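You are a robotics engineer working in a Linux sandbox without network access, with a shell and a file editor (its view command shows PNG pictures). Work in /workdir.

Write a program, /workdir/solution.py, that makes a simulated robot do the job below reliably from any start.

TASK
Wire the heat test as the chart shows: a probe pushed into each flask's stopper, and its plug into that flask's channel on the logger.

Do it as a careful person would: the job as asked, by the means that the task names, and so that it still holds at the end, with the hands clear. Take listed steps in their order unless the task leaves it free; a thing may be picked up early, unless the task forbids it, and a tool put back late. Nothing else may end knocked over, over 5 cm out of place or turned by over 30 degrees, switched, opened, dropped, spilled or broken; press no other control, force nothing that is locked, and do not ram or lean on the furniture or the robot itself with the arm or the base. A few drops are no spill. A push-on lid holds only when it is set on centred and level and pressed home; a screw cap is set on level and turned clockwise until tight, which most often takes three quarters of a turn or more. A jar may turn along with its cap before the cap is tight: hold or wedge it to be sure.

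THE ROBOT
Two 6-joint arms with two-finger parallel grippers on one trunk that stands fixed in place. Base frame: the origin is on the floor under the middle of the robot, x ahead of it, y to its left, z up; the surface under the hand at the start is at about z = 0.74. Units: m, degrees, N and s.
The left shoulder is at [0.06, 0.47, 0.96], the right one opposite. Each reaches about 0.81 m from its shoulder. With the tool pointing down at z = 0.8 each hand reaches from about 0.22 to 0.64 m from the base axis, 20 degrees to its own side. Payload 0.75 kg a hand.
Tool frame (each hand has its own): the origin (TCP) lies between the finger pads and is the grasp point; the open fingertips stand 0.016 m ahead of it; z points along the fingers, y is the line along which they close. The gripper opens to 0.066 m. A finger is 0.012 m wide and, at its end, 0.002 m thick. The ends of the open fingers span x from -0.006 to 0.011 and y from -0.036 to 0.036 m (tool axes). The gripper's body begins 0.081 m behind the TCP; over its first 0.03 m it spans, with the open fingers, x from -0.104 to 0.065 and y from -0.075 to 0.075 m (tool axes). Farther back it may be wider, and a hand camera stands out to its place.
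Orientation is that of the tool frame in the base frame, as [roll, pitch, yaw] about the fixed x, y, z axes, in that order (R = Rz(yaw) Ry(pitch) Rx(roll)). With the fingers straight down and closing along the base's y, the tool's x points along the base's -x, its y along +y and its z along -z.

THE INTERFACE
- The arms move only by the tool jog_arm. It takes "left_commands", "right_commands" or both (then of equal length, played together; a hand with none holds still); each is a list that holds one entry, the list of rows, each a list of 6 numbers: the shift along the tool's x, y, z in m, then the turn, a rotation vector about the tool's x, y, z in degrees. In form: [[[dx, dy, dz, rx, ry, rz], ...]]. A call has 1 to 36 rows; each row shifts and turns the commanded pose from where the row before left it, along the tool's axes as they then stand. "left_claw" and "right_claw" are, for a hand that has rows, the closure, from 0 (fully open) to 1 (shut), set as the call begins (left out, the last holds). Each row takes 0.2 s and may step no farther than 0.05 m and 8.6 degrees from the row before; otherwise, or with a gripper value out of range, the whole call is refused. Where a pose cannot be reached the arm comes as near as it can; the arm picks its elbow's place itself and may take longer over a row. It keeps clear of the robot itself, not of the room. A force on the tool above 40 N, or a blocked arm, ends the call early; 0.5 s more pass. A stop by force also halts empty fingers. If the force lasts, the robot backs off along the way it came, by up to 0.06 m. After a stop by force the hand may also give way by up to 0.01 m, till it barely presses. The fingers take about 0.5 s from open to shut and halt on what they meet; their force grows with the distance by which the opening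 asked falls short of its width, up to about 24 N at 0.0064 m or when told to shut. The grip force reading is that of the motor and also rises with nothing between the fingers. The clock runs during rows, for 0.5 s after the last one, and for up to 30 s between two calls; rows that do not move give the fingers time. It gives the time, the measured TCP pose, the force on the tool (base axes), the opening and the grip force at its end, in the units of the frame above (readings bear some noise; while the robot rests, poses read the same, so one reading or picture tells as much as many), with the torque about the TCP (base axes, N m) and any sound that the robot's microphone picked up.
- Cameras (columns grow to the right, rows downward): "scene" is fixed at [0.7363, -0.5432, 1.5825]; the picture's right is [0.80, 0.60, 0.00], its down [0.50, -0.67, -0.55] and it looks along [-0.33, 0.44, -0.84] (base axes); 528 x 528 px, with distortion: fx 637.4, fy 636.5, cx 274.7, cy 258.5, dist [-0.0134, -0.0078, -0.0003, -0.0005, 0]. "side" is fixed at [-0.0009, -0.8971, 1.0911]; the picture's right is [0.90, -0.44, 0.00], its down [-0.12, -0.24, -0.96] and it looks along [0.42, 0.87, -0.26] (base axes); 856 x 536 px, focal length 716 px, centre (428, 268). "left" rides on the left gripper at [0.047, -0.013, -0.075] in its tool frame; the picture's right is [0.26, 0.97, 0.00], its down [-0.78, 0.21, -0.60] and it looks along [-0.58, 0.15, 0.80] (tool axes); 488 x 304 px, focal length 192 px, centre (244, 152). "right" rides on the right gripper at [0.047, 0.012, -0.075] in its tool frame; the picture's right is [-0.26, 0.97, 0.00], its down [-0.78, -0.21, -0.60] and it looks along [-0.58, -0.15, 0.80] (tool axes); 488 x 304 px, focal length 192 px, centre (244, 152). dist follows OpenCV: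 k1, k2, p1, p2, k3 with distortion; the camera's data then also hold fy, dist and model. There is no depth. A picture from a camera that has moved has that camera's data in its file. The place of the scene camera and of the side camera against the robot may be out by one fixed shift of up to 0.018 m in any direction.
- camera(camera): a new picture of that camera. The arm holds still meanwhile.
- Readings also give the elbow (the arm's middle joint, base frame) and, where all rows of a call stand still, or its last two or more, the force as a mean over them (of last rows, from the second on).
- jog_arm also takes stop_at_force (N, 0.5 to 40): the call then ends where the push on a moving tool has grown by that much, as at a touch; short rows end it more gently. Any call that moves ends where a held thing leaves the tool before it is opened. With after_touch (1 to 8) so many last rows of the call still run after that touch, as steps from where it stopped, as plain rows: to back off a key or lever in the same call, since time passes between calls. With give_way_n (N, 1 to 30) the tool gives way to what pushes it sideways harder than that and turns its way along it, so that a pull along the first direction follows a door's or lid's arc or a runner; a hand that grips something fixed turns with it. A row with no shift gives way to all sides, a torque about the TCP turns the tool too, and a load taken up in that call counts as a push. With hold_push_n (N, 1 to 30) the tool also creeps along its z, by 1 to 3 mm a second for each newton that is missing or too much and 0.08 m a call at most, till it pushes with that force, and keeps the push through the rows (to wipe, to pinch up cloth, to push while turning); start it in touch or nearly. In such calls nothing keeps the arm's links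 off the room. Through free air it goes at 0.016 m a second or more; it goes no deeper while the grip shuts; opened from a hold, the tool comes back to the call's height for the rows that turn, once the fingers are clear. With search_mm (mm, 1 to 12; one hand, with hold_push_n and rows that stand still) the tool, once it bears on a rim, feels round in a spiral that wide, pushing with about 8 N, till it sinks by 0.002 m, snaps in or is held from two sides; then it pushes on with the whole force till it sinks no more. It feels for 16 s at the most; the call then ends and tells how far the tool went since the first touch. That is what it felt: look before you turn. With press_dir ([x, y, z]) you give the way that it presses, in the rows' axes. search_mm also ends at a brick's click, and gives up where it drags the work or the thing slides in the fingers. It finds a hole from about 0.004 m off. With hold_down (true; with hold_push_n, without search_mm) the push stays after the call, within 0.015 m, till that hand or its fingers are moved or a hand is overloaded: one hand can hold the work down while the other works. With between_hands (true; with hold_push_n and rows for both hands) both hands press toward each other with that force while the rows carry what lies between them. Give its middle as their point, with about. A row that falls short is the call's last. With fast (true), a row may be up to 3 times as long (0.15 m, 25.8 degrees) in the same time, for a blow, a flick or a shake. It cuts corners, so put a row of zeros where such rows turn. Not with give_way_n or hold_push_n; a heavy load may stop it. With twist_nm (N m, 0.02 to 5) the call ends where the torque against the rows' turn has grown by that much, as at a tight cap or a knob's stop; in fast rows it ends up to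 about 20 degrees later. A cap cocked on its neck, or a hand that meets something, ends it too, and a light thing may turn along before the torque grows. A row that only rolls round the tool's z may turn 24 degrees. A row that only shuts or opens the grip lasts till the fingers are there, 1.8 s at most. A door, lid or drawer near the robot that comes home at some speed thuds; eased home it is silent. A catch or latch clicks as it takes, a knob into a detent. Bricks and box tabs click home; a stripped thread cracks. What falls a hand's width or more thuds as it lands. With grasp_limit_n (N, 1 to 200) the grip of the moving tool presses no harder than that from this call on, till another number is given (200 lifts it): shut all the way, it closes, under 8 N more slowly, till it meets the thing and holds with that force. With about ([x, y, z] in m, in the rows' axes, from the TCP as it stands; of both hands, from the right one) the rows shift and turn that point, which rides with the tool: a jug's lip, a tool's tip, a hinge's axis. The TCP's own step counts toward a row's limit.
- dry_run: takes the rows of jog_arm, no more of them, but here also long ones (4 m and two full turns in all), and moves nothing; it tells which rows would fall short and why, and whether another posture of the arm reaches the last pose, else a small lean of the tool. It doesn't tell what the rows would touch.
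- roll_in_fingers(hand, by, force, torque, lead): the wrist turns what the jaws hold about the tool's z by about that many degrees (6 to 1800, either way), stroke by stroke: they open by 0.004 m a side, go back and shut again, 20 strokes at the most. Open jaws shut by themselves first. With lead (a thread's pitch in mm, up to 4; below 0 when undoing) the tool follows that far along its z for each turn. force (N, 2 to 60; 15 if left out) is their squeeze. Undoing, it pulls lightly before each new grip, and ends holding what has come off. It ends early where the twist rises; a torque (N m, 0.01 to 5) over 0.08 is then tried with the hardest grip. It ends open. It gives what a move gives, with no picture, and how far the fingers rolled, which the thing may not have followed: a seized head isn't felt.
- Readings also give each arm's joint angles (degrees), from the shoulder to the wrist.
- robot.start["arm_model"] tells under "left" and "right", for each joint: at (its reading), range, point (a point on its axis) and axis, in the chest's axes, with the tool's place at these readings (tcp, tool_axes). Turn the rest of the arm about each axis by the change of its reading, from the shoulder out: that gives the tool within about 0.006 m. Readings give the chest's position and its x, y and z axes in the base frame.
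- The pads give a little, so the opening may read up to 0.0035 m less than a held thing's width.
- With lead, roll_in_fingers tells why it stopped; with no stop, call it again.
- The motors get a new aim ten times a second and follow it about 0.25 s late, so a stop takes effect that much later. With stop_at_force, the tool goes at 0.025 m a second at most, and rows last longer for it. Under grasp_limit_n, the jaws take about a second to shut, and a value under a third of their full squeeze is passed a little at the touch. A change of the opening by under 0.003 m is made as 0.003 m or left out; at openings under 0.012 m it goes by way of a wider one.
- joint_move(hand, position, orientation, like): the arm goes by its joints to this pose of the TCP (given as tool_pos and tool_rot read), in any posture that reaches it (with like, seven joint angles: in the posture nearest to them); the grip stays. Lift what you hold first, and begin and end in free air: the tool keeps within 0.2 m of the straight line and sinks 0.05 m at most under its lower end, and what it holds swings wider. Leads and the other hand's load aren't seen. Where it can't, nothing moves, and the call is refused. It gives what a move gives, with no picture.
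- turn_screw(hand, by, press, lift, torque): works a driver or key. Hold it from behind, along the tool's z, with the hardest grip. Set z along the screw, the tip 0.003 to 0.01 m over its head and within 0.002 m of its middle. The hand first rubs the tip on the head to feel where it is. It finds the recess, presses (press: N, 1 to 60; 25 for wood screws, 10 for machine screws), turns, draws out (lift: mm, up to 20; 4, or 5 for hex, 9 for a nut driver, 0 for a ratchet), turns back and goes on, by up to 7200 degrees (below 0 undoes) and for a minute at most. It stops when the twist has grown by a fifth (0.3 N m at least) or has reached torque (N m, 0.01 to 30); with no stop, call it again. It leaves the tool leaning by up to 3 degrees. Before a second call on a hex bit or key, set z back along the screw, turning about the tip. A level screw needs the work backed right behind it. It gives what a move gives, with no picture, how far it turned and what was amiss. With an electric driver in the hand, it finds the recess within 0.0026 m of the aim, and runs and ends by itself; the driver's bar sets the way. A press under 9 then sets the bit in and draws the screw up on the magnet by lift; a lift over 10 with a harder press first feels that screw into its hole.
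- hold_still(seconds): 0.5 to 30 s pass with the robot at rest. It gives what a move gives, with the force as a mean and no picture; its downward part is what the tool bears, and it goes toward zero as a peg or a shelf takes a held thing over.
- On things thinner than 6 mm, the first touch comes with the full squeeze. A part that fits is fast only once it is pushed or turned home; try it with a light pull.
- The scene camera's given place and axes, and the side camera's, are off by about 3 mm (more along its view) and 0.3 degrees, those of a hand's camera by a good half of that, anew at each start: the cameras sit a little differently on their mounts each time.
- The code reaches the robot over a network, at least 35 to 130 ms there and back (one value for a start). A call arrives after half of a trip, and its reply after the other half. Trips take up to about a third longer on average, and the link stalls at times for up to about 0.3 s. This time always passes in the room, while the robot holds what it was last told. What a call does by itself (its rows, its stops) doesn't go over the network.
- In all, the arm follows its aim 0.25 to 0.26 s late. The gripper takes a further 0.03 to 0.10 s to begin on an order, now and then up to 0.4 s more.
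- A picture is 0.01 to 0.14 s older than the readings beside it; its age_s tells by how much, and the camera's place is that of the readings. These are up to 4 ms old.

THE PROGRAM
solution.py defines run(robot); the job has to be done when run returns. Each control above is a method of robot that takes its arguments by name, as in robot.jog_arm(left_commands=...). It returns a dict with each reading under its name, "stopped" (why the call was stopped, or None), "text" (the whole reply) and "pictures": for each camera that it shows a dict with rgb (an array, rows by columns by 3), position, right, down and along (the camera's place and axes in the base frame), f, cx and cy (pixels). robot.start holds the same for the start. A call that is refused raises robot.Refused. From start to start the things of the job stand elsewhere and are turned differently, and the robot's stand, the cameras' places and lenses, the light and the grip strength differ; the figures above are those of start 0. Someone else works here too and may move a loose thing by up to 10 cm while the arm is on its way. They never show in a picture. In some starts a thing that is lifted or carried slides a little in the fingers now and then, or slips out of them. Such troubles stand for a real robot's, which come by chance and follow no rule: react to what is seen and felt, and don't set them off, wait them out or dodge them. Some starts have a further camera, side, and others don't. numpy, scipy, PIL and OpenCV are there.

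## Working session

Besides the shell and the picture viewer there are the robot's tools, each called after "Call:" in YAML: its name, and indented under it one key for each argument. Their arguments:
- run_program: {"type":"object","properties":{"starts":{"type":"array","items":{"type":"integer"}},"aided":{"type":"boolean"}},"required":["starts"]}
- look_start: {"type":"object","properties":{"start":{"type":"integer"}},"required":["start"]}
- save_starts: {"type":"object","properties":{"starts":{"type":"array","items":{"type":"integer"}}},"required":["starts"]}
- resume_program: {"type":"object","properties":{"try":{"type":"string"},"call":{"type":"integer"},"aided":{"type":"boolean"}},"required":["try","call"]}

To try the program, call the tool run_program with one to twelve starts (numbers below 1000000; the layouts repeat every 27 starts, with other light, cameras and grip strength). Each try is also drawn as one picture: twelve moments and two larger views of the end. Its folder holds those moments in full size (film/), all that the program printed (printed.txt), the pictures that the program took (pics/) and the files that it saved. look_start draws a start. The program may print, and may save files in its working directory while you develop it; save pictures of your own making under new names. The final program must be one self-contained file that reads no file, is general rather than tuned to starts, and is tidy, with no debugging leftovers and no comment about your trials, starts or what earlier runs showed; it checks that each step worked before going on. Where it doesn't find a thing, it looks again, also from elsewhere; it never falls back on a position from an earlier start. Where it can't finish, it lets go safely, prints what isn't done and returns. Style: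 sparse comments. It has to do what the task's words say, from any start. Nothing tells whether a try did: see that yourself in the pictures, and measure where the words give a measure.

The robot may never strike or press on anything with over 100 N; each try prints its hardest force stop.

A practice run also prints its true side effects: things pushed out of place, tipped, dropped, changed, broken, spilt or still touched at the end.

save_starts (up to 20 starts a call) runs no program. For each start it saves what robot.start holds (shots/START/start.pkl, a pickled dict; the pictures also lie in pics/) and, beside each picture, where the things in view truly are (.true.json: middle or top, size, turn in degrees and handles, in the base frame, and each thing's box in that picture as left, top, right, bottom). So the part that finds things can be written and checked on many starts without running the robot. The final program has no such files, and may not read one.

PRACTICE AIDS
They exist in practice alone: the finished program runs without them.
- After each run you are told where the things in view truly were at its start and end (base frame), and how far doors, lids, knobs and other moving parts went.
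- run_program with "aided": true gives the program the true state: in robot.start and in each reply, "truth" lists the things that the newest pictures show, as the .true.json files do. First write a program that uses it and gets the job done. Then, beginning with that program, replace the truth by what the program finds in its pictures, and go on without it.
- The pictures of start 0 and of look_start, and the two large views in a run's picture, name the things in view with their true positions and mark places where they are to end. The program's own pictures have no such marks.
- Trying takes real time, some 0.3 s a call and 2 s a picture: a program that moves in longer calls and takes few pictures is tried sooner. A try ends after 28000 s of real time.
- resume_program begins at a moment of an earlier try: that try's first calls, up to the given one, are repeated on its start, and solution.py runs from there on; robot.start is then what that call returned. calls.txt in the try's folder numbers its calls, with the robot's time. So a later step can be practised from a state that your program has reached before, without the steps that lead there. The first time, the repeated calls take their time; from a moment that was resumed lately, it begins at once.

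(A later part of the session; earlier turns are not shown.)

```bash
cd /workdir && wc -l src/*.py && cat build.py && cat src/a_geom.py src/b_arm.py
```

```text
   86 src/a_geom.py
  191 src/b_arm.py
  154 src/c_shot.py
  297 src/d_find.py
  115 src/d_read.py
  221 src/e_room.py
  222 src/f_grasp.py
  260 src/g_fit.py
  221 src/h_loose.py
  223 src/i_job.py
 1990 total
import sys,glob
src=''.join(open(f).read() for f in sorted(glob.glob('/workdir/src/*.py')))
if __name__=='__main__':
    if sys.argv[1]=='final':
        import re
        src=re.sub(r'^ *debug\(.*\n','',src,flags=re.M)
    else:
        src+='\ndebug=print\n'+(open(sys.argv[2]).read() if len(sys.argv)>2 and sys.argv[2]!='-' else '')+open('/workdir/dev/head.py').read()+'\nRESUME=%r\n'%(sys.argv[3:] or None)
    open('/workdir/solution.py','w').write(src)
"""Wires the heat test: each lead's plug into a logger channel, its probe into that channel's flask."""
from collections import Counter, defaultdict, namedtuple
from itertools import combinations

import cv2
import numpy as np
from scipy import ndimage
from scipy.optimize import least_squares, linear_sum_assignment
from scipy.spatial import KDTree
from scipy.spatial.transform import Rotation
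from scipy.special import expit

X, Y, Z = np.eye(3)
DEG = np.pi / 180


class Trouble(Exception):
    """A step did not work out."""


def unit(v):
    return v / np.linalg.norm(v, axis=-1, keepdims=True)


def length(v):
    return np.linalg.norm(v, axis=-1)


def heading(angle):
    return np.stack([np.cos(angle), np.sin(angle), 0 * np.asarray(angle)], -1)


def wrap(angle):
    return (angle + np.pi) % (2 * np.pi) - np.pi


def turn(axis, angle):
    """Rotation matrices about one unit axis."""
    k = np.cross(np.eye(3), axis)
    angle = np.asarray(angle, float)[..., None, None]
    return np.eye(3) + np.sin(angle) * k + (1 - np.cos(angle)) * (k @ k)


def rotation(vector):
    return Rotation.from_rotvec(vector).as_matrix()


def rotation_vector(R):
    return Rotation.from_matrix(R).as_rotvec()


def pose(p, R=np.eye(3)):
    p = np.asarray(p, float)
    T = np.zeros(np.broadcast_shapes(p.shape[:-1], R.shape[:-2]) + (4, 4))
    T[..., :3, :3], T[..., :3, 3], T[..., 3, 3] = R, p, 1
    return T


def inverse(T):
    R = np.swapaxes(T[..., :3, :3], -1, -2)
    return pose(-(R @ T[..., :3, 3:])[..., 0], R)


def apply(T, points):
    return np.asarray(points) @ np.swapaxes(T[..., :3, :3], -1, -2) + (
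        T[..., None, :3, 3] if T.ndim > 2 and np.ndim(points) > 1 else T[..., :3, 3])


def shifted(T, by):
    return pose(by) @ T


def backed_off(T, height):
    """The higher tool pose from which the hand comes down without moving along its line of closing."""
    across = T[..., :3, 1]
    return shifted(T, height * unit(Z - across * across[..., 2:]))


def placed(tool_point, at, R):
    """The tool pose with orientation R that puts a point of the tool frame at a place."""
    return pose(at - R @ tool_point, R)


def aimed(yaw, tilt, bank=0.0):
    """Fingers down, then tilted forward, banked and yawed."""
    return turn(Z, yaw) @ turn(X, bank) @ turn(Y, -np.asarray(tilt)) @ np.diag([-1.0, 1, -1])


class Kinematics:
    """Closed-form model of one arm; angles are waist, shoulder, elbow, roll, pitch, roll."""
    SIGN = np.array([-1, 1, 1, -1, 1, -1])
    FLANGE = turn(Y, np.pi / 2)

    def __init__(self, model, chest):
        moving = [i for i, (low, high) in enumerate(model['range']) if high > low]
        points = np.array(model['point'])[moving] + chest
        tool = pose(model['tcp'] + chest, np.array(model['tool_axes']).T)
        self.shoulder = points[1]
        self.links = length(np.diff([points[1], points[2], points[4], tool[:3, 3]], axis=0))
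        zero = self.solve(tool) - self.SIGN * np.radians(model['at'])[moving]
        zero[[0, 3, 4, 5]] = 0
        limits = np.radians(model['range'])[moving] * self.SIGN[:, None] + zero[:, None]
        self.low, self.high = np.sort(limits).T

    def joints(self, q):
        """Elbow, wrist and tool pose."""
        q = np.moveaxis(q, -1, 0)
        R = turn(Z, q[0]) @ turn(Y, q[1])
        elbow = self.shoulder + self.links[0] * R[..., 0]
        R = R @ turn(Y, q[2])
        wrist = elbow + self.links[1] * R[..., 0]
        R = R @ turn(X, q[3]) @ turn(Y, q[4]) @ turn(X, q[5])
        return elbow, wrist, pose(wrist + self.links[2] * R[..., 0], R @ self.FLANGE)

    def tool(self, q):
        return self.joints(q)[2]

    def solve(self, T):
        """Elbow-up angles with a positive wrist pitch; nan where the arm is too short."""
        a, b, c = self.links
        w = T[..., :3, 3] - c * T[..., :3, 2] - self.shoulder
        d = length(w)
        with np.errstate(invalid='ignore'):
            q0 = np.arctan2(w[..., 1], w[..., 0])
            q1 = -np.arcsin(w[..., 2] / d) - np.arccos((a * a + d * d - b * b) / (2 * a * d))
            q2 = np.arccos((d * d - a * a - b * b) / (2 * a * b))
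            M = turn(Y, -q1 - q2) @ turn(Z, -q0) @ T[..., :3, :3] @ self.FLANGE.T
            return np.stack([q0, q1, q2, np.arctan2(M[..., 1, 0], -M[..., 2, 0]),
                             np.arccos(np.clip(M[..., 0, 0], -1, 1)),
                             np.arctan2(M[..., 0, 1], M[..., 0, 2])], -1)

    def room(self, q):
        """Least angle left before a joint limit, a straight elbow or a straight wrist."""
        room = np.minimum(np.minimum(q - self.low, self.high - q).min(-1),
                          np.minimum(q[..., 2], q[..., 4]) - 8 * DEG)
        return np.nan_to_num(room, nan=-1.0)


class Arm:
    """One arm with its calibration; poses are true poses in the base frame."""
    OPENING = 0.066
    FRICTION = np.array([0.12, 0.72, 0.36, 0.18, 0.26, 0.08]) * DEG
    GIVE = np.array([0.2, 0.21, 0.19, 0.95, 0.39, 2.5]) * DEG  # for each N m

    def __init__(self, robot, side):
        self.robot, self.side = robot, side
        self.sign = 1 if side == 'left' else -1
        start = robot.start
        self.kin = Kinematics(start['arm_model'][side], np.array(start['chest position']))
        self.calibration = np.zeros(15)
        self.read(start)
        self.aim = self.q.copy()
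        self.drag = np.zeros(6)
        self.mount = self.lens = None
        self.trail, self.offsets = [], []

    def read(self, reply):
        R = Rotation.from_euler('xyz', reply[self.side + '_tool_rot'], degrees=True).as_matrix()
        self.q = self.kin.solve(pose(reply[self.side + '_tool_pos'], R))
        self.width = reply[self.side + '_gripper_width']
        self.force = np.array(reply[self.side + '_wrist_force'])
        self.snapped = 'snap' in str(reply.get('heard'))

    def holds(self):
        return 0.0112 < self.width < 0.0155

    def losing_grip(self):
        """Whether the pads have come past the widest line of the round part between them."""
        return self.width < 0.01225

    def tool(self, q=None, calibration=None):
        c = self.calibration if calibration is None else calibration
        return shifted(self.kin.tool((self.q if q is None else q) + c[:6]), c[6:9])

    def eye(self, calibration=None):
        """The camera's pose in the tool frame."""
        c = self.calibration if calibration is None else calibration
        return self.mount @ pose(c[9:12], rotation(c[12:]))

    def solve(self, T):
        return self.kin.solve(shifted(T, -self.calibration[6:9])) - self.calibration[:6]

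    def send(self, aims, width=None):
        """Play a list of commanded joint angles."""
        options = {} if width is None else {self.side + '_claw': float(np.clip(1 - width / self.OPENING, 0, 1))}
        for first in range(0, len(aims), 36):
            part = np.array(aims[first:first + 36])
            poses = self.kin.tool(np.vstack([self.aim, part]))
            steps = inverse(poses[:-1]) @ poses[1:]
            rows = np.hstack([steps[:, :3, 3], rotation_vector(steps[:, :3, :3]) / DEG])
            lead = self.aim - self.q
            try:
                reply = self.robot.jog_arm(**{self.side + '_commands': [rows.tolist()]}, **options)
            except self.robot.Refused as refusal:
                raise Trouble(f'a move was refused ({refusal})')
            self.read(reply)
            self.aim = part[-1]
            self.drag = np.clip(self.drag + self.aim - self.q - lead, -self.FRICTION, self.FRICTION)
            if reply['stopped']:
                self.aim, self.drag = self.q.copy(), np.zeros(6)
                raise Trouble(f"the {self.side} arm was stopped ({reply['stopped']})")

    def steps_to(self, q, step):
        """Joint-space steps from the present command to q."""
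        count = 1
        while True:
            aims = np.linspace(self.aim, q, count + 1)
            T = self.kin.tool(aims)
            steps = inverse(T[:-1]) @ T[1:]
            need = max(length(steps[:, :3, 3]).max() / step, np.abs(aims[1] - aims[0]).max() / (8 * DEG),
                       length(rotation_vector(steps[:, :3, :3])).max() / min(7.5 * DEG, 5 * step))
            if need <= 1:
                return aims[1:]
            count = max(count + 1, int(count * need))

    def move(self, q, step=0.03, sag=None):
        """Go to joint angles, leading each joint by its friction and its sag."""
        if not self.kin.room(q) > -6 * DEG:
            raise Trouble(f'a pose is out of reach of the {self.side} arm')
        error = q - self.q
        drag = self.drag + (np.sign(error) * self.FRICTION - self.drag) * np.minimum(abs(error) / (0.1 * DEG), 1)
        if sag is None:
            sag = self.sag() * (1 if abs(error).max() < 6 * DEG else 0.3)
        self.send(self.steps_to(q + drag + sag, step))
        if length(self.tool()[:3, 3] - self.tool(q)[:3, 3]) > 0.04:
            self.relax(np.clip(sag, -1.5 * DEG, 1.5 * DEG))
            raise Trouble(f'the {self.side} arm was held back')

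    def glide(self, T, step=0.01):
        self.move(self.solve(T), step)

    def settle(self, T, point, within, tries=3):
        """Correct until a point of the tool frame is where this pose puts it, or the hand bears on something."""
        for _ in range(tries):
            if length(apply(self.tool(), point) - apply(T, point)) < within or self.force[2] > 9:
                break
            self.glide(T, 0.004)

    def land(self, T, point):
        """Come down to a pose in short steps, or rest lightly on what the hand meets before it."""
        sag = self.sag()
        for _ in range(7):
            gap = apply(self.tool(), point) - apply(T, point)
            if length(gap) < 0.0015:
                break
            self.glide(shifted(T, max(gap[2] - 0.0025, 0) * Z), 0.004)
            if self.force[2] > 9:
                self.relax(sag)
                break

    def sag(self):
        """How far the command leads the joints, friction aside."""
        return self.aim - self.q - self.drag

    def sag_under(self, point, force):
        """The further sag with which a point of the tool frame exerts a force."""
        levers = (apply(self.tool(self.q + 1e-5 * np.eye(6)), point) - apply(self.tool(), point)) / 1e-5
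        return self.GIVE * (levers @ force)

    def relax(self, sag):
        """Take back any push that the command has built up since it had this sag."""
        self.send(self.steps_to(self.q + sag, 0.012))
        self.drag = np.zeros(6)

    def jaws(self, width):
        try:
            self.send([self.aim] * 4, width)
        except Trouble:  # fingers that scrape along something may set off a stop
            self.send([self.aim] * 4, width)

    def shoot(self):
        picture = self.robot.camera(camera=self.side)['pictures'][self.side]
        if self.mount is None:
            self.mount = inverse(self.kin.tool(self.q)) @ camera_pose(picture)
        shot = Shot(self, picture)
        self.lens = self.lens or shot
        return shot
```

```bash
cd /workdir && cat src/c_shot.py src/d_find.py src/d_read.py
```

```text
def camera_pose(picture):
    axes = np.c_[picture['right'], picture['down'], picture['along']]
    return pose(picture['position'], Rotation.from_matrix(axes).as_matrix())


class Shot:
    """A picture of a hand camera."""

    def __init__(self, arm, picture):
        self.arm, self.width = arm, arm.width
        self.rgb = np.asarray(picture['rgb'], np.float32)
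        self.f, self.centre = picture['f'], np.array([picture['cx'] - 0.5, picture['cy'] - 0.5])
        self.q = arm.kin.solve(camera_pose(picture) @ inverse(arm.mount))
        self.locate()

    def locate(self):
        self.tool = self.arm.tool(self.q)
        self.pose = self.tool @ self.arm.eye()
        self.origin = self.pose[:3, 3]

    def sight(self, pixels):
        """Lines of sight in the camera's frame."""
        flat = (np.asarray(pixels) - self.centre) / self.f
        return unit(np.concatenate([flat, np.ones_like(flat[..., :1])], -1))

    def rays(self, pixels):
        return self.sight(pixels) @ self.pose[:3, :3].T

    def project(self, points):
        p = (points - self.origin) @ self.pose[:3, :3]
        return self.centre + self.f * p[..., :2] / np.maximum(p[..., 2:], 1e-3)

    def at_height(self, pixels, z):
        rays = self.rays(pixels)
        return self.origin + rays * (z - self.origin[2]) / rays[..., 2:]

    def free(self, pixels):
        """Which pixels lie in the picture and clear of the fingers."""
        eye = self.arm.eye()
        rays, (x, y, z) = self.sight(pixels) @ eye[:3, :3].T, eye[:3, 3]
        near = (0.015 - 0.36 * z - x) / np.minimum(rays[..., 0] + 0.36 * rays[..., 2], -1e-3)
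        far = (-0.010 + 0.36 * z - x) / np.minimum(rays[..., 0] - 0.36 * rays[..., 2], -1e-3)
        aside = np.maximum(*(abs(y + t * rays[..., 1]) - 0.08 * (0.016 - z - t * rays[..., 2]) for t in (near, far)))
        inside = (abs(pixels - self.centre) < self.centre - 1).all(-1)
        return inside & ((z + near * rays[..., 2] > 0.021) | (aside < self.width / 2 - 0.0003))

    def sees(self, points):
        return self.free(self.project(points))

    def sample(self, points, image=None):
        """Colours where these points appear."""
        pixels = self.project(points).astype(np.float32)
        image = self.rgb if image is None else image
        grid = pixels if pixels.ndim == 3 else pixels.reshape(-1, 1, 2)
        values = cv2.remap(image, grid, None, cv2.INTER_LINEAR, borderMode=cv2.BORDER_REPLICATE)
        return values.reshape(pixels.shape[:-1] + image.shape[2:])


def features(shot):
    grey = np.sqrt(shot.rgb.mean(2) * 255).astype(np.uint8)
    sift = cv2.SIFT_create(contrastThreshold=0.02, enable_precise_upscale=True)
    points, words = sift.detectAndCompute(grey, None)
    pixels = np.array([p.pt for p in points])
    keep = shot.free(pixels) & shot.free(pixels + [0, 6]) & np.array([p.size < 9 for p in points])
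    words = words[keep]
    return shot.sight(pixels[keep]), np.sqrt(words / words.sum(1, keepdims=True))


def calibrate(arms, shots):
    """Fit joint offsets, base shifts and camera mounts so that matched lines of sight meet.

    Returns the points where they meet.
    """
    found = [features(shot) for shot in shots]
    first, second, a, b = [], [], [], []
    for i, (sights_i, words_i) in enumerate(found):
        for j, (sights_j, words_j) in enumerate(found[:i]):
            gap = np.sqrt(np.maximum(2 - 2 * words_i @ words_j.T, 0))
            best, own = gap.argmin(1), np.arange(len(gap))
            two = np.partition(gap, 1, axis=1)
            good = (two[:, 0] < 0.8 * two[:, 1]) & (gap.argmin(0)[best] == own)
            if good.sum() >= 8:
                first += [i] * good.sum()
                second += [j] * good.sum()
                a.append(sights_i[good])
                b.append(sights_j[best[good]])
    if not a:
        raise Trouble('no features to calibrate the arms')
    first, second, a, b = np.array(first), np.array(second), np.vstack(a), np.vstack(b)
    owner = np.array([arms.index(shot.arm) for shot in shots])
    q = np.array([shot.q for shot in shots])
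    spread = np.tile(np.r_[np.radians([0.8, 0.4, 0.4, 2.2, 1.6, 2.8]), [0.0007] * 3,
                           0.0012, 0.0012, 0.0022, [0.18 * DEG] * 3], len(arms))

    def lines(x):
        cameras = np.zeros((len(shots), 4, 4))
        for k, (arm, c) in enumerate(zip(arms, (x * spread).reshape(len(arms), -1))):
            cameras[owner == k] = arm.tool(q[owner == k], c) @ arm.eye(c)
        u = np.einsum('nij,nj->ni', cameras[first, :3, :3], a)
        v = np.einsum('nij,nj->ni', cameras[second, :3, :3], b)
        return cameras[first, :3, 3], cameras[second, :3, 3] - cameras[first, :3, 3], u, v

    def misses(x):
        _, base, u, v = lines(x)
        across = np.cross(base, u), np.cross(base, v)
        return shots[0].f * (across[0] * v).sum(1) / np.hypot(*map(length, across))

    x = np.zeros(len(spread))
    for scale in np.geomspace(8, 0.5, 16):
        miss = misses(x)
        slope = np.stack([(misses(x + 1e-3 * e) - miss) / 1e-3 for e in np.eye(len(x))], 1)
        weight = 1 / (1 + (miss / scale) ** 2) ** 2 / (2 * scale) ** 2
        x -= np.linalg.solve(slope.T * weight @ slope + np.eye(len(x)), slope.T * weight @ miss + x)
    for arm, c in zip(arms, (x * spread).reshape(len(arms), -1)):
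        arm.calibration = c
    for shot in shots:
        shot.locate()
    agree = abs(misses(x)) < 1
    debug('calibration', len(agree), agree.sum(), np.median(abs(misses(x)[agree])), '\n', (x * spread).reshape(2, -1) / ([DEG] * 6 + [1e-3] * 6 + [DEG] * 3))
    if min((agree & (owner[first] == k) & (owner[second] == k)).sum() for k in range(len(arms))) < 150:
        raise Trouble('too few features to calibrate the arms')
    origin, base, u, v = lines(x)
    normal = np.cross(u, v)
    depth = (np.cross(base, v) * normal).sum(1) / (normal ** 2).sum(1)
    return (origin + u * depth[:, None])[agree & (depth > 0.05) & (length(normal) > 0.15)]


def sheet(origin, down, right, size, step):
    """A grid of points on a plane."""
    rows, columns = (np.arange(0, side, step) for side in size)
    return origin + rows[:, None, None] * down + columns[:, None] * right


def level_sheet(centre, half, step):
    half = np.broadcast_to(half, 2)
    return sheet(centre - np.r_[half, 0], X, Y, 2 * half, step)


def mosaic(shots, points, count=5, room=None):
    """The look of a plane: the median of the sharpest views of each point, nan where unseen."""
    normal = unit(np.cross(points[1, 0] - points[0, 0], points[0, 1] - points[0, 0]))
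    worth = np.array([shot.sees(points) * abs((points - shot.origin) @ normal) / length(points - shot.origin) ** 2
                      for shot in shots], np.float32)
    if room:
        for shot, value in zip(shots, worth):
            value *= cv2.resize(room.in_sight(shot.origin, points[4::8, 4::8]).astype(np.float32), value.shape[::-1]) > 0.9
    best = np.argsort(-worth, 0)[:count]
    colours = np.take_along_axis(np.array([shot.sample(points) for shot in shots]), best[..., None], 0)
    seen = np.take_along_axis(worth, best, 0) > 0
    colours = np.sort(np.where(seen[..., None], colours, np.nan), 0)
    middle = np.maximum(seen.sum(0) - 1, 0)[None, ..., None] / 2
    return sum(np.take_along_axis(colours, f(middle).astype(int), 0)[0] for f in (np.floor, np.ceil)) / 2


def ramp(value, low, high):
    return np.clip((value - low) / (high - low), 0, 1)


def orange(rgb):
    r, g, b = np.moveaxis(rgb + 4, -1, 0)
    return np.minimum(ramp((r - g) / (r + g), 0.0, 0.16), ramp((g - b) / (g + b), 0.04, 0.16))


def green(rgb):
    r, g, b = np.moveaxis(rgb + 4, -1, 0)
    return (g > 1.2 * r) & (g > 1.08 * b)


def redness(rgb):
    return np.log((rgb[..., 0] + 15) / (rgb[..., 1] + 15))


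def paleness(rgb):
    return np.log(np.maximum(rgb.min(-1), 40) + 15)


# An opening is a dark spot of the first radius, with plain ground at the second.
SOCKET, HOLE = (0.007, 0.0115), (0.002, 0.008)
Kind = namedtuple('Kind', 'name body pin play tone opening beside')
PROBE = Kind('probe', 0.036, 0.050, 0.007, redness, HOLE, -0.0085)
PLUG = Kind('plug', 0.030, 0.014, 0.002, paleness, SOCKET, 0.0052)
RADIUS, BOOT = 0.0075, 0.012
SPAN = 0.53  # from a probe to its plug, with the lead just slack
FLASK_HEIGHT, FLASK_PITCH, FLASK_RADIUS, STOPPER_RADIUS = 0.192, 0.066, 0.029, 0.017
LOGGER_HEIGHT, SOCKET_PITCH, SOCKETS = 0.050, 0.038, 6
LOGGER_MIDDLE, LOGGER_HALF = np.array([0.035, 0, 0]), np.array([0.061, 0.126, LOGGER_HEIGHT])

Part = namedtuple('Part', 'centre axis score')


def peaks(score, least, apart):
    """Indices of the local maxima, best first."""
    top = (score == ndimage.maximum_filter(score, apart)) & (score > least)
    return np.argwhere(top)[np.argsort(-score[top])]


def find_parts(shot, kind, centre, half):
    """Probes or plugs that lie at the height of centre, within half of it."""
    step = 0.002
    points = level_sheet(centre, np.asarray(half) + 0.03, step)
    steep = (shot.origin[2] - centre[2]) / length(points - shot.origin) > 0.6
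    tone = kind.tone(shot.sample(points))
    cable = ndimage.maximum_filter(orange(shot.sample(points)), 29) > 0.2
    offsets = np.dstack(np.mgrid[-16:17, -16:17]) * step
    angles = np.radians(np.arange(0, 180, 10))
    scores = []
    for angle in angles:
        along, across = offsets @ heading(angle)[:2], offsets @ heading(angle + np.pi / 2)[:2]
        end = abs(along) - kind.body / 2
        ends, flanks = (abs(end - 0.008) < 0.0035) & (abs(across) < 0.008), (end < 0) & (abs(abs(across) - 0.0125) < 0.002)
        body, *around = (cv2.filter2D(tone, -1, (zone / zone.sum()).astype(np.float32)) for zone in (
            (end < -0.001) & (abs(across) < 0.0065), ends & (along > 0), ends & (along < 0),
            flanks & (across > 0), flanks & (across < 0)))
        scores.append(body - np.sort(around, 0)[2:].mean(0))
    parts = []
    for i, j in peaks(np.max(scores, 0) * steep * cable * shot.sees(points), 0.12, 9)[:20]:
        part = fit_part(shot, kind, points[i, j], angles[np.argmax([score[i, j] for score in scores])])
        if part and (abs(part.centre - centre)[:2] < half).all():
            parts.append(part)
    return distinct(parts)


def silhouettes(shot, points, centre, axis, rods):
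    """How much of each point of a level plane is hidden by each rod (middle, half length, radius) on an axis."""
    frame = np.array([axis, np.cross(Z, axis)])
    along, across = frame @ (points - centre).T
    sight = shot.origin - points
    lean, roll = frame @ (sight / sight[:, 2:]).T
    narrow = 1 / np.hypot(1, roll)
    blur = 0.0003 + 0.4 * length(shot.origin - centre) / shot.f
    covers = []
    for middle, half, radius in rods:
        cap = abs(lean) * narrow * np.sqrt(np.maximum(radius ** 2 - (across * narrow) ** 2, 0))
        beyond = abs(along - lean * roll * across * narrow ** 2 - middle) - half - cap
        covers.append(expit(-beyond / blur) * expit((radius - abs(across) * narrow) / blur))
    return covers


def end_signs(shot, end, way, body, stub):
    """How plainly one end of a body shows a cable, a black boot and a long steel pin."""
    side = np.cross(Z, way)
    rgb = shot.sample(sheet(end + (BOOT + 0.002) * way - 0.006 * side, way, side, (0.0325, 0.0125), 0.001))
    cable = orange(rgb) * ramp((rgb[..., 0] - rgb[..., 2]) / max(body.max(), 150), 0.1, 0.25)
    pale = paleness(rgb)
    steel = ramp(pale - pale[:, [2, 10]].max(1, keepdims=True), 0.05, 0.3) * ramp(rgb[..., 2] / (rgb[..., 0] + 1), 0.55, 0.75)
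    return ((cable[:9] * ramp(abs(np.arange(-6, 7)), 8, 3)).max(1).mean(), ramp(stub.max() / body.max(), 0.5, 0.3),
            steel[:, 5:8].max(1).mean())


def fit_part(shot, kind, centre, angle):
    """Fit a part's outline to a candidate; None if it has not the shape, the colour and the cable."""
    half = kind.body / 2
    rods = (0, half, RADIUS), (-half - 0.006, 0.006, 0.003), (half + 0.006, 0.006, 0.003)

    def shapes(x):
        body, *stubs = silhouettes(shot, points[seen], centre + [x[0], x[1], 0], heading(angle + x[2]), rods)
        stubs = [stub * (1 - body) for stub in stubs]
        return np.column_stack([body, *stubs, 1 - body - sum(stubs)])

    def misses(x):
        cover = shapes(x)
        return tone - cover @ np.linalg.solve(cover.T @ cover + 1e-6 * np.eye(4), cover.T @ tone)

    for _ in range(2):
        axis, side = heading(angle), heading(angle + np.pi / 2)
        points = sheet(centre - (half + 0.012) * axis - 0.013 * side, axis, side, (2 * half + 0.0245, 0.0265), 0.001)
        seen = shot.sees(points)
        if seen.sum() < 600:
            return None
        rgb = shot.sample(points)
        tone = kind.tone(rgb)
        if kind is PROBE:  # leads have its colour, but are thinner
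            tone = ndimage.grey_opening(tone, 9, mode='constant', cval=-9)
        rgb, tone = rgb[seen], tone[seen]
        x = least_squares(misses, np.zeros(3), x_scale=[0.001, 0.001, 0.05], method='lm', max_nfev=30).x
        fit, (body, *stubs, ground) = 1 - misses(x).var() / tone.var(), np.linalg.lstsq(shapes(x), rgb, None)[0].clip(1)
        if fit < 0.45 or length(x[:2]) > 0.01:
            return None
        centre, angle = centre + [x[0], x[1], 0], angle + x[2]
    axis, side = heading(angle), heading(angle + np.pi / 2)
    if not shot.sees(centre + np.outer([-1, 0, 1], axis) * (half + 0.003)).all():
        return None
    cable, boot, pin = np.transpose([end_signs(shot, centre + half * way, way, body, stub) for way, stub in zip((-axis, axis), stubs)])
    rear = cable * (1 - pin) * (0.3 + 0.7 * boot)
    marked = np.maximum(boot, pin[::-1])[rear.argmax()]
    core = kind.tone(shot.sample(sheet(centre - 0.012 * axis - 0.005 * side, axis, side, (0.0245, 0.0105), 0.001)))
    weakest, usual = np.percentile(core, [8, 70]) - kind.tone(ground)
    coloured = orange(body) > 0.7 if kind is PROBE else body.min() > 0.72 * body.max()
    if coloured and usual > 0.2 and weakest / usual > 0.85 - 0.3 * marked and fit > 0.55 and rear.max() > 0.15:
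        score = fit ** 2 * min(np.ptp(rear), 0.4) * (0.6 + 0.4 * marked) / length(centre - shot.origin)
        return Part(centre, axis * (1 - 2 * rear.argmax()), score)


def distinct(parts):
    """Each part once, from its best view."""
    kept = []
    for part in sorted(parts, key=lambda part: -part.score):
        if all(rod_distance(part.centre, p.centre - 0.02 * p.axis, p.centre + 0.02 * p.axis, 0.011) > 0 for p in kept):
            kept.append(part)
    return kept


def find_clutter(shots, table):
    """Points of the table top that are covered by something wider than a lead."""
    points = level_sheet(np.array([0.38, 0, table]), (0.2, 0.62), 0.005)
    covered = ~green(np.nan_to_num(mosaic(shots, points)))
    return points[ndimage.binary_opening(covered, np.ones((6, 6)))]


def find_leads(shots, table):
    """Points of the table top on which a picture shows a lead."""
    points = level_sheet(np.array([0.38, 0, table + 0.002]), (0.2, 0.62), 0.003)
    return points[np.any([looks_down_on(shot, points) & (orange(shot.sample(points)) > 0.8) for shot in shots], 0)]


def spot_score(rgb, step, inner, outer, spare=0):
    """How much darker a disc is than the darkest part of a ring around it, some spare twelfths aside."""
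    grey = ndimage.gaussian_filter(np.nan_to_num(rgb.mean(-1)), 0.4 * inner / step)
    ring = np.sort([np.roll(grey, np.round(heading(a)[:2] * outer / step).astype(int), (0, 1))
                    for a in np.arange(12) * np.pi / 6], 0)[spare]
    return (ring - grey) / (ring + 30)


def find_spot(shot, near, size, reach, spare=0):
    """The middle of a socket or stopper hole close to a point and at its height; None if unseen."""
    step = size[1] / 20
    points = level_sheet(near, reach + 1.5 * size[1], step)
    seen = shot.sees(points)
    rgb = np.where(seen[..., None], shot.sample(points), 255 if spare else 0)
    score = spot_score(rgb, step, *size, spare) * (length(points - near) < reach) * seen
    if score.max() < 0.12:
        return None
    spot = points.reshape(-1, 3)[score.argmax()]
    grey = rgb.mean(-1)
    for _ in range(3):
        away = length(points - spot)
        ring, disc = seen & (abs(away - size[1]) < step), away < size[0]
        if not ring.any() or seen[disc].mean() < 0.9:
            return None
        bright, dark = np.median(grey[ring]), np.percentile(grey[disc], 30)
        if bright < dark + 5:
            return None
        weight = ramp(grey, 0.75 * bright + 0.25 * dark, 0.4 * bright + 0.6 * dark) * (away < size[0] + 0.002)
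        if size is SOCKET:
            weight[away < 0.6 * size[0]] = 1
        spot = np.tensordot(weight, points, 2) / weight.sum()
    return spot


def looks_down_on(shot, points):
    return (length(points - shot.origin) < 0.45) & (unit(shot.origin - points)[..., 2] > 0.45) & shot.sees(points)


def triangulate(shots, near, size, reach):
    """A spot's place from all pictures that show it."""
    for radius in (reach, reach / 2):
        seen = [(shot.origin, find_spot(shot, near, size, radius)) for shot in shots if looks_down_on(shot, near)]
        seen = np.array([pair for pair in seen if pair[1] is not None])
        if len(seen) < 2:
            return near
        origins, rays = seen[:, 0], unit(seen[:, 1] - seen[:, 0])
        across = np.eye(3) - rays[:, :, None] * rays[:, None]
        sharp = weight = (0.2 / length(near - origins)) ** 2
        for _ in range(8):
            A = across * weight[:, None, None]
            point = np.linalg.solve(A.sum(0) + 1e-3 * np.eye(3), (A @ origins[..., None]).sum(0)[:, 0] + 1e-3 * near)
            weight = sharp / (1 + (length((across @ (point - origins)[..., None])[..., 0]) / 0.001) ** 2)
        near = point
    return near


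def find_sockets(shots, centre, half):
    """The logger's row of sockets, from left to right; None if it is not there."""
    step = 0.002
    points = level_sheet(centre, half, step)
    score = spot_score(mosaic(shots, points), step, *SOCKET)
    score = ndimage.maximum_filter(np.clip(score, 0, 1), 2).astype(np.float32)
    along = (np.arange(SOCKETS) - (SOCKETS - 1) / 2) * SOCKET_PITCH
    best, sockets = 0.25, None
    for angle in np.radians(np.arange(-135, -45, 1.5)):
        row = np.outer(along, heading(angle))
        each = np.array([np.roll(score, -np.round(p[:2] / step).astype(int), (0, 1)) for p in row])
        total = (each.mean(0) + each.min(0)) / 2
        if total.max() > best:
            best, sockets = total.max(), points.reshape(-1, 3)[total.argmax()] + row
    debug('socket row', best)
    return None if sockets is None else np.array([triangulate(shots, p, SOCKET, 0.014) for p in sockets])


def top_marks(shots, frame, half):
    """Print and edges on the plane of the logger's top, and where that plane is seen."""
    points = apply(frame, level_sheet(LOGGER_MIDDLE, half, 0.002).reshape(-1, 3)).reshape(-1, round(half / 0.001), 3)
    grey = np.log(mosaic(shots, points, 3).max(-1) + 40)
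    seen = np.isfinite(grey) & (np.min([length(points - shot.origin) for shot in shots], 0) < 0.45)
    fine, coarse = (ndimage.gaussian_filter(np.where(seen, grey, 0), s) / (ndimage.gaussian_filter(1.0 * seen, s) + 1e-6) for s in (0.8, 3))
    return (np.tanh((fine - coarse) / 0.1) * seen).astype(np.float32), seen.astype(np.float32)


def match_logger(shots, frame, marks, half, swing):
    """How well these pictures show the logger's marks near a frame, and the motion that takes it there."""
    image, seen = top_marks(shots, frame, half)
    offsets = level_sheet(np.zeros(3), len(marks) * 0.001, 0.002)
    side = len(image) - len(marks) + 1
    shifts = sheet(-0.002 * (side // 2) * (X + Y), X, Y, [0.002 * side - 0.001] * 2, 0.002)
    best, motion = -1.0, None
    for angle in np.radians(np.arange(-swing, swing + 1, 2)):
        back = offsets @ turn(Z, angle)
        mask = (abs(back) < LOGGER_HALF + 0.004).all(-1).astype(np.float32)
        turned = mask * ndimage.map_coordinates(marks, np.moveaxis(back - offsets[0, 0], -1, 0)[:2] / 0.002, order=1)
        both, own, other = (cv2.matchTemplate(a, b, cv2.TM_CCORR) for a, b in ((image, turned), (seen, turned ** 2), (image ** 2, mask)))
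        floor = 0.1 * (turned ** 2).sum()
        # The sockets repeat, so a match that is a socket away has to be plainly better.
        score = both / np.sqrt((own + floor) * (other + floor)) - 0.05 * (length(shifts) > SOCKET_PITCH / 2)
        if score.max() > best:
            shift = shifts.reshape(-1, 3)[score.argmax()]
            best, motion = score.max(), pose(LOGGER_MIDDLE + shift, turn(Z, angle)) @ pose(-LOGGER_MIDDLE)
    debug('logger', round(best, 2), ((apply(motion, LOGGER_MIDDLE) - LOGGER_MIDDLE)[:2] * 1e3).round(), round(rotation_vector(motion[:3, :3])[2] / DEG))
    return best, frame @ motion @ inverse(frame)


def longest_row(spots, pitch):
    """The most spots that stand in a straight line, one pitch apart."""
    rows = [[]]
    for a, b in combinations(spots, 2):
        gaps, row = KDTree(spots).query(a + np.outer(np.arange(round(length(b - a) / pitch) + 1), pitch * unit(b - a)))
        rows += [spots[row]] * bool(gaps.max() < 0.009)
    return max(rows, key=len)


def find_flasks(shots, centre, half):
    """The holes in the plain grey stoppers, as several pictures agree on them."""
    step = 0.001
    points = level_sheet(centre, half, step)
    away = length(np.dstack(np.mgrid[-13:14, -13:14]))
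    top = ((away > 5) & (away < 13)).astype(np.float32)
    total, views = 0, 0.5
    for shot in shots:
        weight = looks_down_on(shot, points) * np.minimum(0.25 / length(points - shot.origin), 1) ** 2
        if weight.any():
            rgb = shot.sample(points)
            grey = rgb.mean(-1)
            mean, square, colour = (cv2.filter2D(v, -1, top / top.sum()) for v in (grey, grey ** 2, np.ptp(rgb, axis=-1)))
            rough = np.sqrt(np.maximum(square - mean ** 2, 0)) / (mean + 1)
            score = np.clip(spot_score(rgb, step, *HOLE) - 1.5 * rough, 0, 0.2) * (colour < 0.25 * mean)
            total, views = total + weight * ndimage.maximum_filter(score, 5), views + weight
    score = ndimage.gaussian_filter(total / views + np.zeros(points.shape[:2]), 1.5)
    debug('holes', [float(score[i, j].round(3)) for i, j in peaks(score, 0.01, 81)[:8]])
    spots = np.array([points[i, j] for i, j in peaks(score, 0.06, 41)[:12]])
    return [triangulate(shots, spot, HOLE, 0.008) for spot in longest_row(spots, FLASK_PITCH)]


def find_chart(points, logger):
    """Foot and normal of the leaning card behind the logger, from triangulated features."""
    local = apply(inverse(logger), points)
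    points = points[(abs(local - [0.22, 0, 0.11]) < [0.18, 0.35, 0.14]).all(1)]
    if len(points) < 40:
        raise Trouble('the chart was not found')
    picks = points[np.random.default_rng(0).integers(len(points), size=(2000, 3))]
    normals = unit(np.cross(picks[:, 1] - picks[:, 0], picks[:, 2] - picks[:, 0]) + 1e-12)
    normals *= -np.sign(normals[:, :1])
    on = abs(points @ normals.T - (picks[:, 0] * normals).sum(1)) < 0.003
    card = points[on[:, (on.sum(0) * (normals[:, 0] < -0.6) * (normals[:, 2] > 0.2)).argmax()]]
    middle = card.mean(0)
    normal = np.linalg.svd(card - middle, full_matrices=False)[2][2]
    normal *= -np.sign(normal[0])
    down = np.cross(unit(np.cross(Z, normal)), normal)
    return middle + down * (logger[2, 3] - LOGGER_HEIGHT - middle[2]) / down[2], normal


def ink_of(rgb, size):
    """0 on the paper, near 1 on print narrower than size."""
    grey = np.nan_to_num(rgb.max(-1))
    paper = ndimage.uniform_filter(ndimage.grey_closing(grey, size), size // 2)
    return np.clip(1 - grey / (paper + 1), 0, 1)


def glyph(ink, blob):
    """A digit's picture, brought to a standard place and size."""
    ink = ndimage.binary_dilation(blob, iterations=2) * ramp(ink / np.percentile(ink[blob], 85), 0.25, 0.9)
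    places = np.dstack(np.mgrid[:ink.shape[0], :ink.shape[1]])
    middle = np.tensordot(ink, places, 2) / ink.sum()
    spread = np.sqrt(np.tensordot(ink, (places - middle) ** 2, 2) / ink.sum())
    grid = np.dstack(np.mgrid[-2.1:2.1:42j, -2.4:2.4:28j]) * spread + middle
    picture = ndimage.map_coordinates(ink, np.moveaxis(grid, -1, 0), order=1)
    return unit((ndimage.gaussian_filter(picture, 1.3) - ndimage.gaussian_filter(picture, 5)).ravel())


def socket_labels(shots, logger, sockets):
    labels = []
    back, right = logger[:3, 0], -logger[:3, 1]
    for socket in sockets:
        ink = ink_of(mosaic(shots, sheet(socket + 0.048 * back - 0.015 * right, -back, right, (0.037, 0.03), 0.0005), 3), 30)
        blobs, count = ndimage.label(ink > 0.5 * ink[12:-12].max())
        if not count:
            raise Trouble("the logger's labels were not legible")
        labels.append(glyph(ink, blobs == 1 + np.bincount(blobs[12:-12].ravel(), minlength=count + 1)[1:].argmax()))
    return np.array(labels)


def chart_columns(shots, room):
    """For each column of the chart, its large digit and the colour of the flask drawn above it."""
    foot, normal = room.chart
    right = unit(np.cross(Z, normal))
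    down = np.cross(right, normal)
    rgb = mosaic(shots, sheet(foot - 0.3 * down - 0.4 * right, down, right, (0.3, 0.8), 0.001), 3, room)
    ink = ink_of(rgb, 24)
    blobs, _ = ndimage.label(ndimage.binary_opening(ink > 0.42, np.ones((2, 2))))
    columns = []
    for k, (rows, cols) in enumerate(ndimage.find_objects(blobs), 1):
        height, width = rows.stop - rows.start, cols.stop - cols.start
        row, col = (rows.start + rows.stop) // 2, (cols.start + cols.stop) // 2
        if not (34 < height < 54 and 10 < width < 36 and 200 < row < 275 and 40 < col < 760):
            continue
        paper = np.median(rgb[row - 70:row - 38, col - 30:col + 30], (0, 1))
        icon = np.median(rgb[row - 145:row - 105, col - 7:col + 8], (0, 1))
        if (blobs[rows, cols] == k).mean() > 0.35 and paper.min() > 0.75 * paper.max() and np.isfinite(icon).all():
            columns.append((row, glyph(ink, blobs == k), icon / paper))
    line = np.median([row for row, _, _ in columns] or 0)
    return [column[1:] for column in columns if abs(column[0] - line) < 10]


def flask_colour(shots, hole):
    colours = []
    for shot in shots:
        facing = unit((shot.origin - hole) * [1, 1, 0])
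        points = hole + FLASK_RADIUS * facing - np.linspace(0.04, 0.09, 6)[:, None] * Z
        if facing[0] < -0.55 and 0.07 < length((shot.origin - hole)[:2]) < 0.4 and shot.sees(points).all():
            colours.append(shot.sample(points))
    if not colours:
        raise Trouble("a flask's colour was not seen")
    return np.median(np.vstack(colours), 0)


def colour_marks(colours):
    colours = np.array(colours) / np.max(colours) + 0.06
    light = np.log(colours.max(1, keepdims=True))
    return np.hstack([colours / colours.sum(1, keepdims=True), 0.15 * (light - light.mean())])


def pair_up(cost):
    """The cheapest column for each row, and how much dearer any other choice would be."""
    rows, columns = linear_sum_assignment(cost)
    others = []
    for i, j in zip(rows, columns):
        barred = cost.copy()
        barred[i, j] = 1e3
        others.append(barred[linear_sum_assignment(barred)].sum())
    return columns, min(others) - cost[rows, columns].sum()


def read_chart(shots, room):
    """Pairs of a socket's index and the index of the flask that belongs to it."""
    columns = chart_columns(shots, room)
    if len(columns) != len(room.holes) or not columns:
        raise Trouble(f'{len(columns)} entries were seen on the chart, and {len(room.holes)} flasks')
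    digits, icons = zip(*columns)
    likeness = np.array(digits) @ socket_labels(shots, room.logger_frame(), room.sockets).T
    sockets, digit_margin = pair_up(1 - likeness)
    flasks, colour_margin = pair_up(length(
        colour_marks(icons)[:, None] - colour_marks([flask_colour(shots, hole) for hole in room.holes])))
    debug('chart', likeness[np.arange(len(sockets)), sockets].round(2), round(digit_margin, 2), round(colour_margin, 2))
    if digit_margin < 0.05 or colour_margin < 0.1:
        raise Trouble('the chart was not clearly legible')
    return sorted(zip(sockets, flasks))
```

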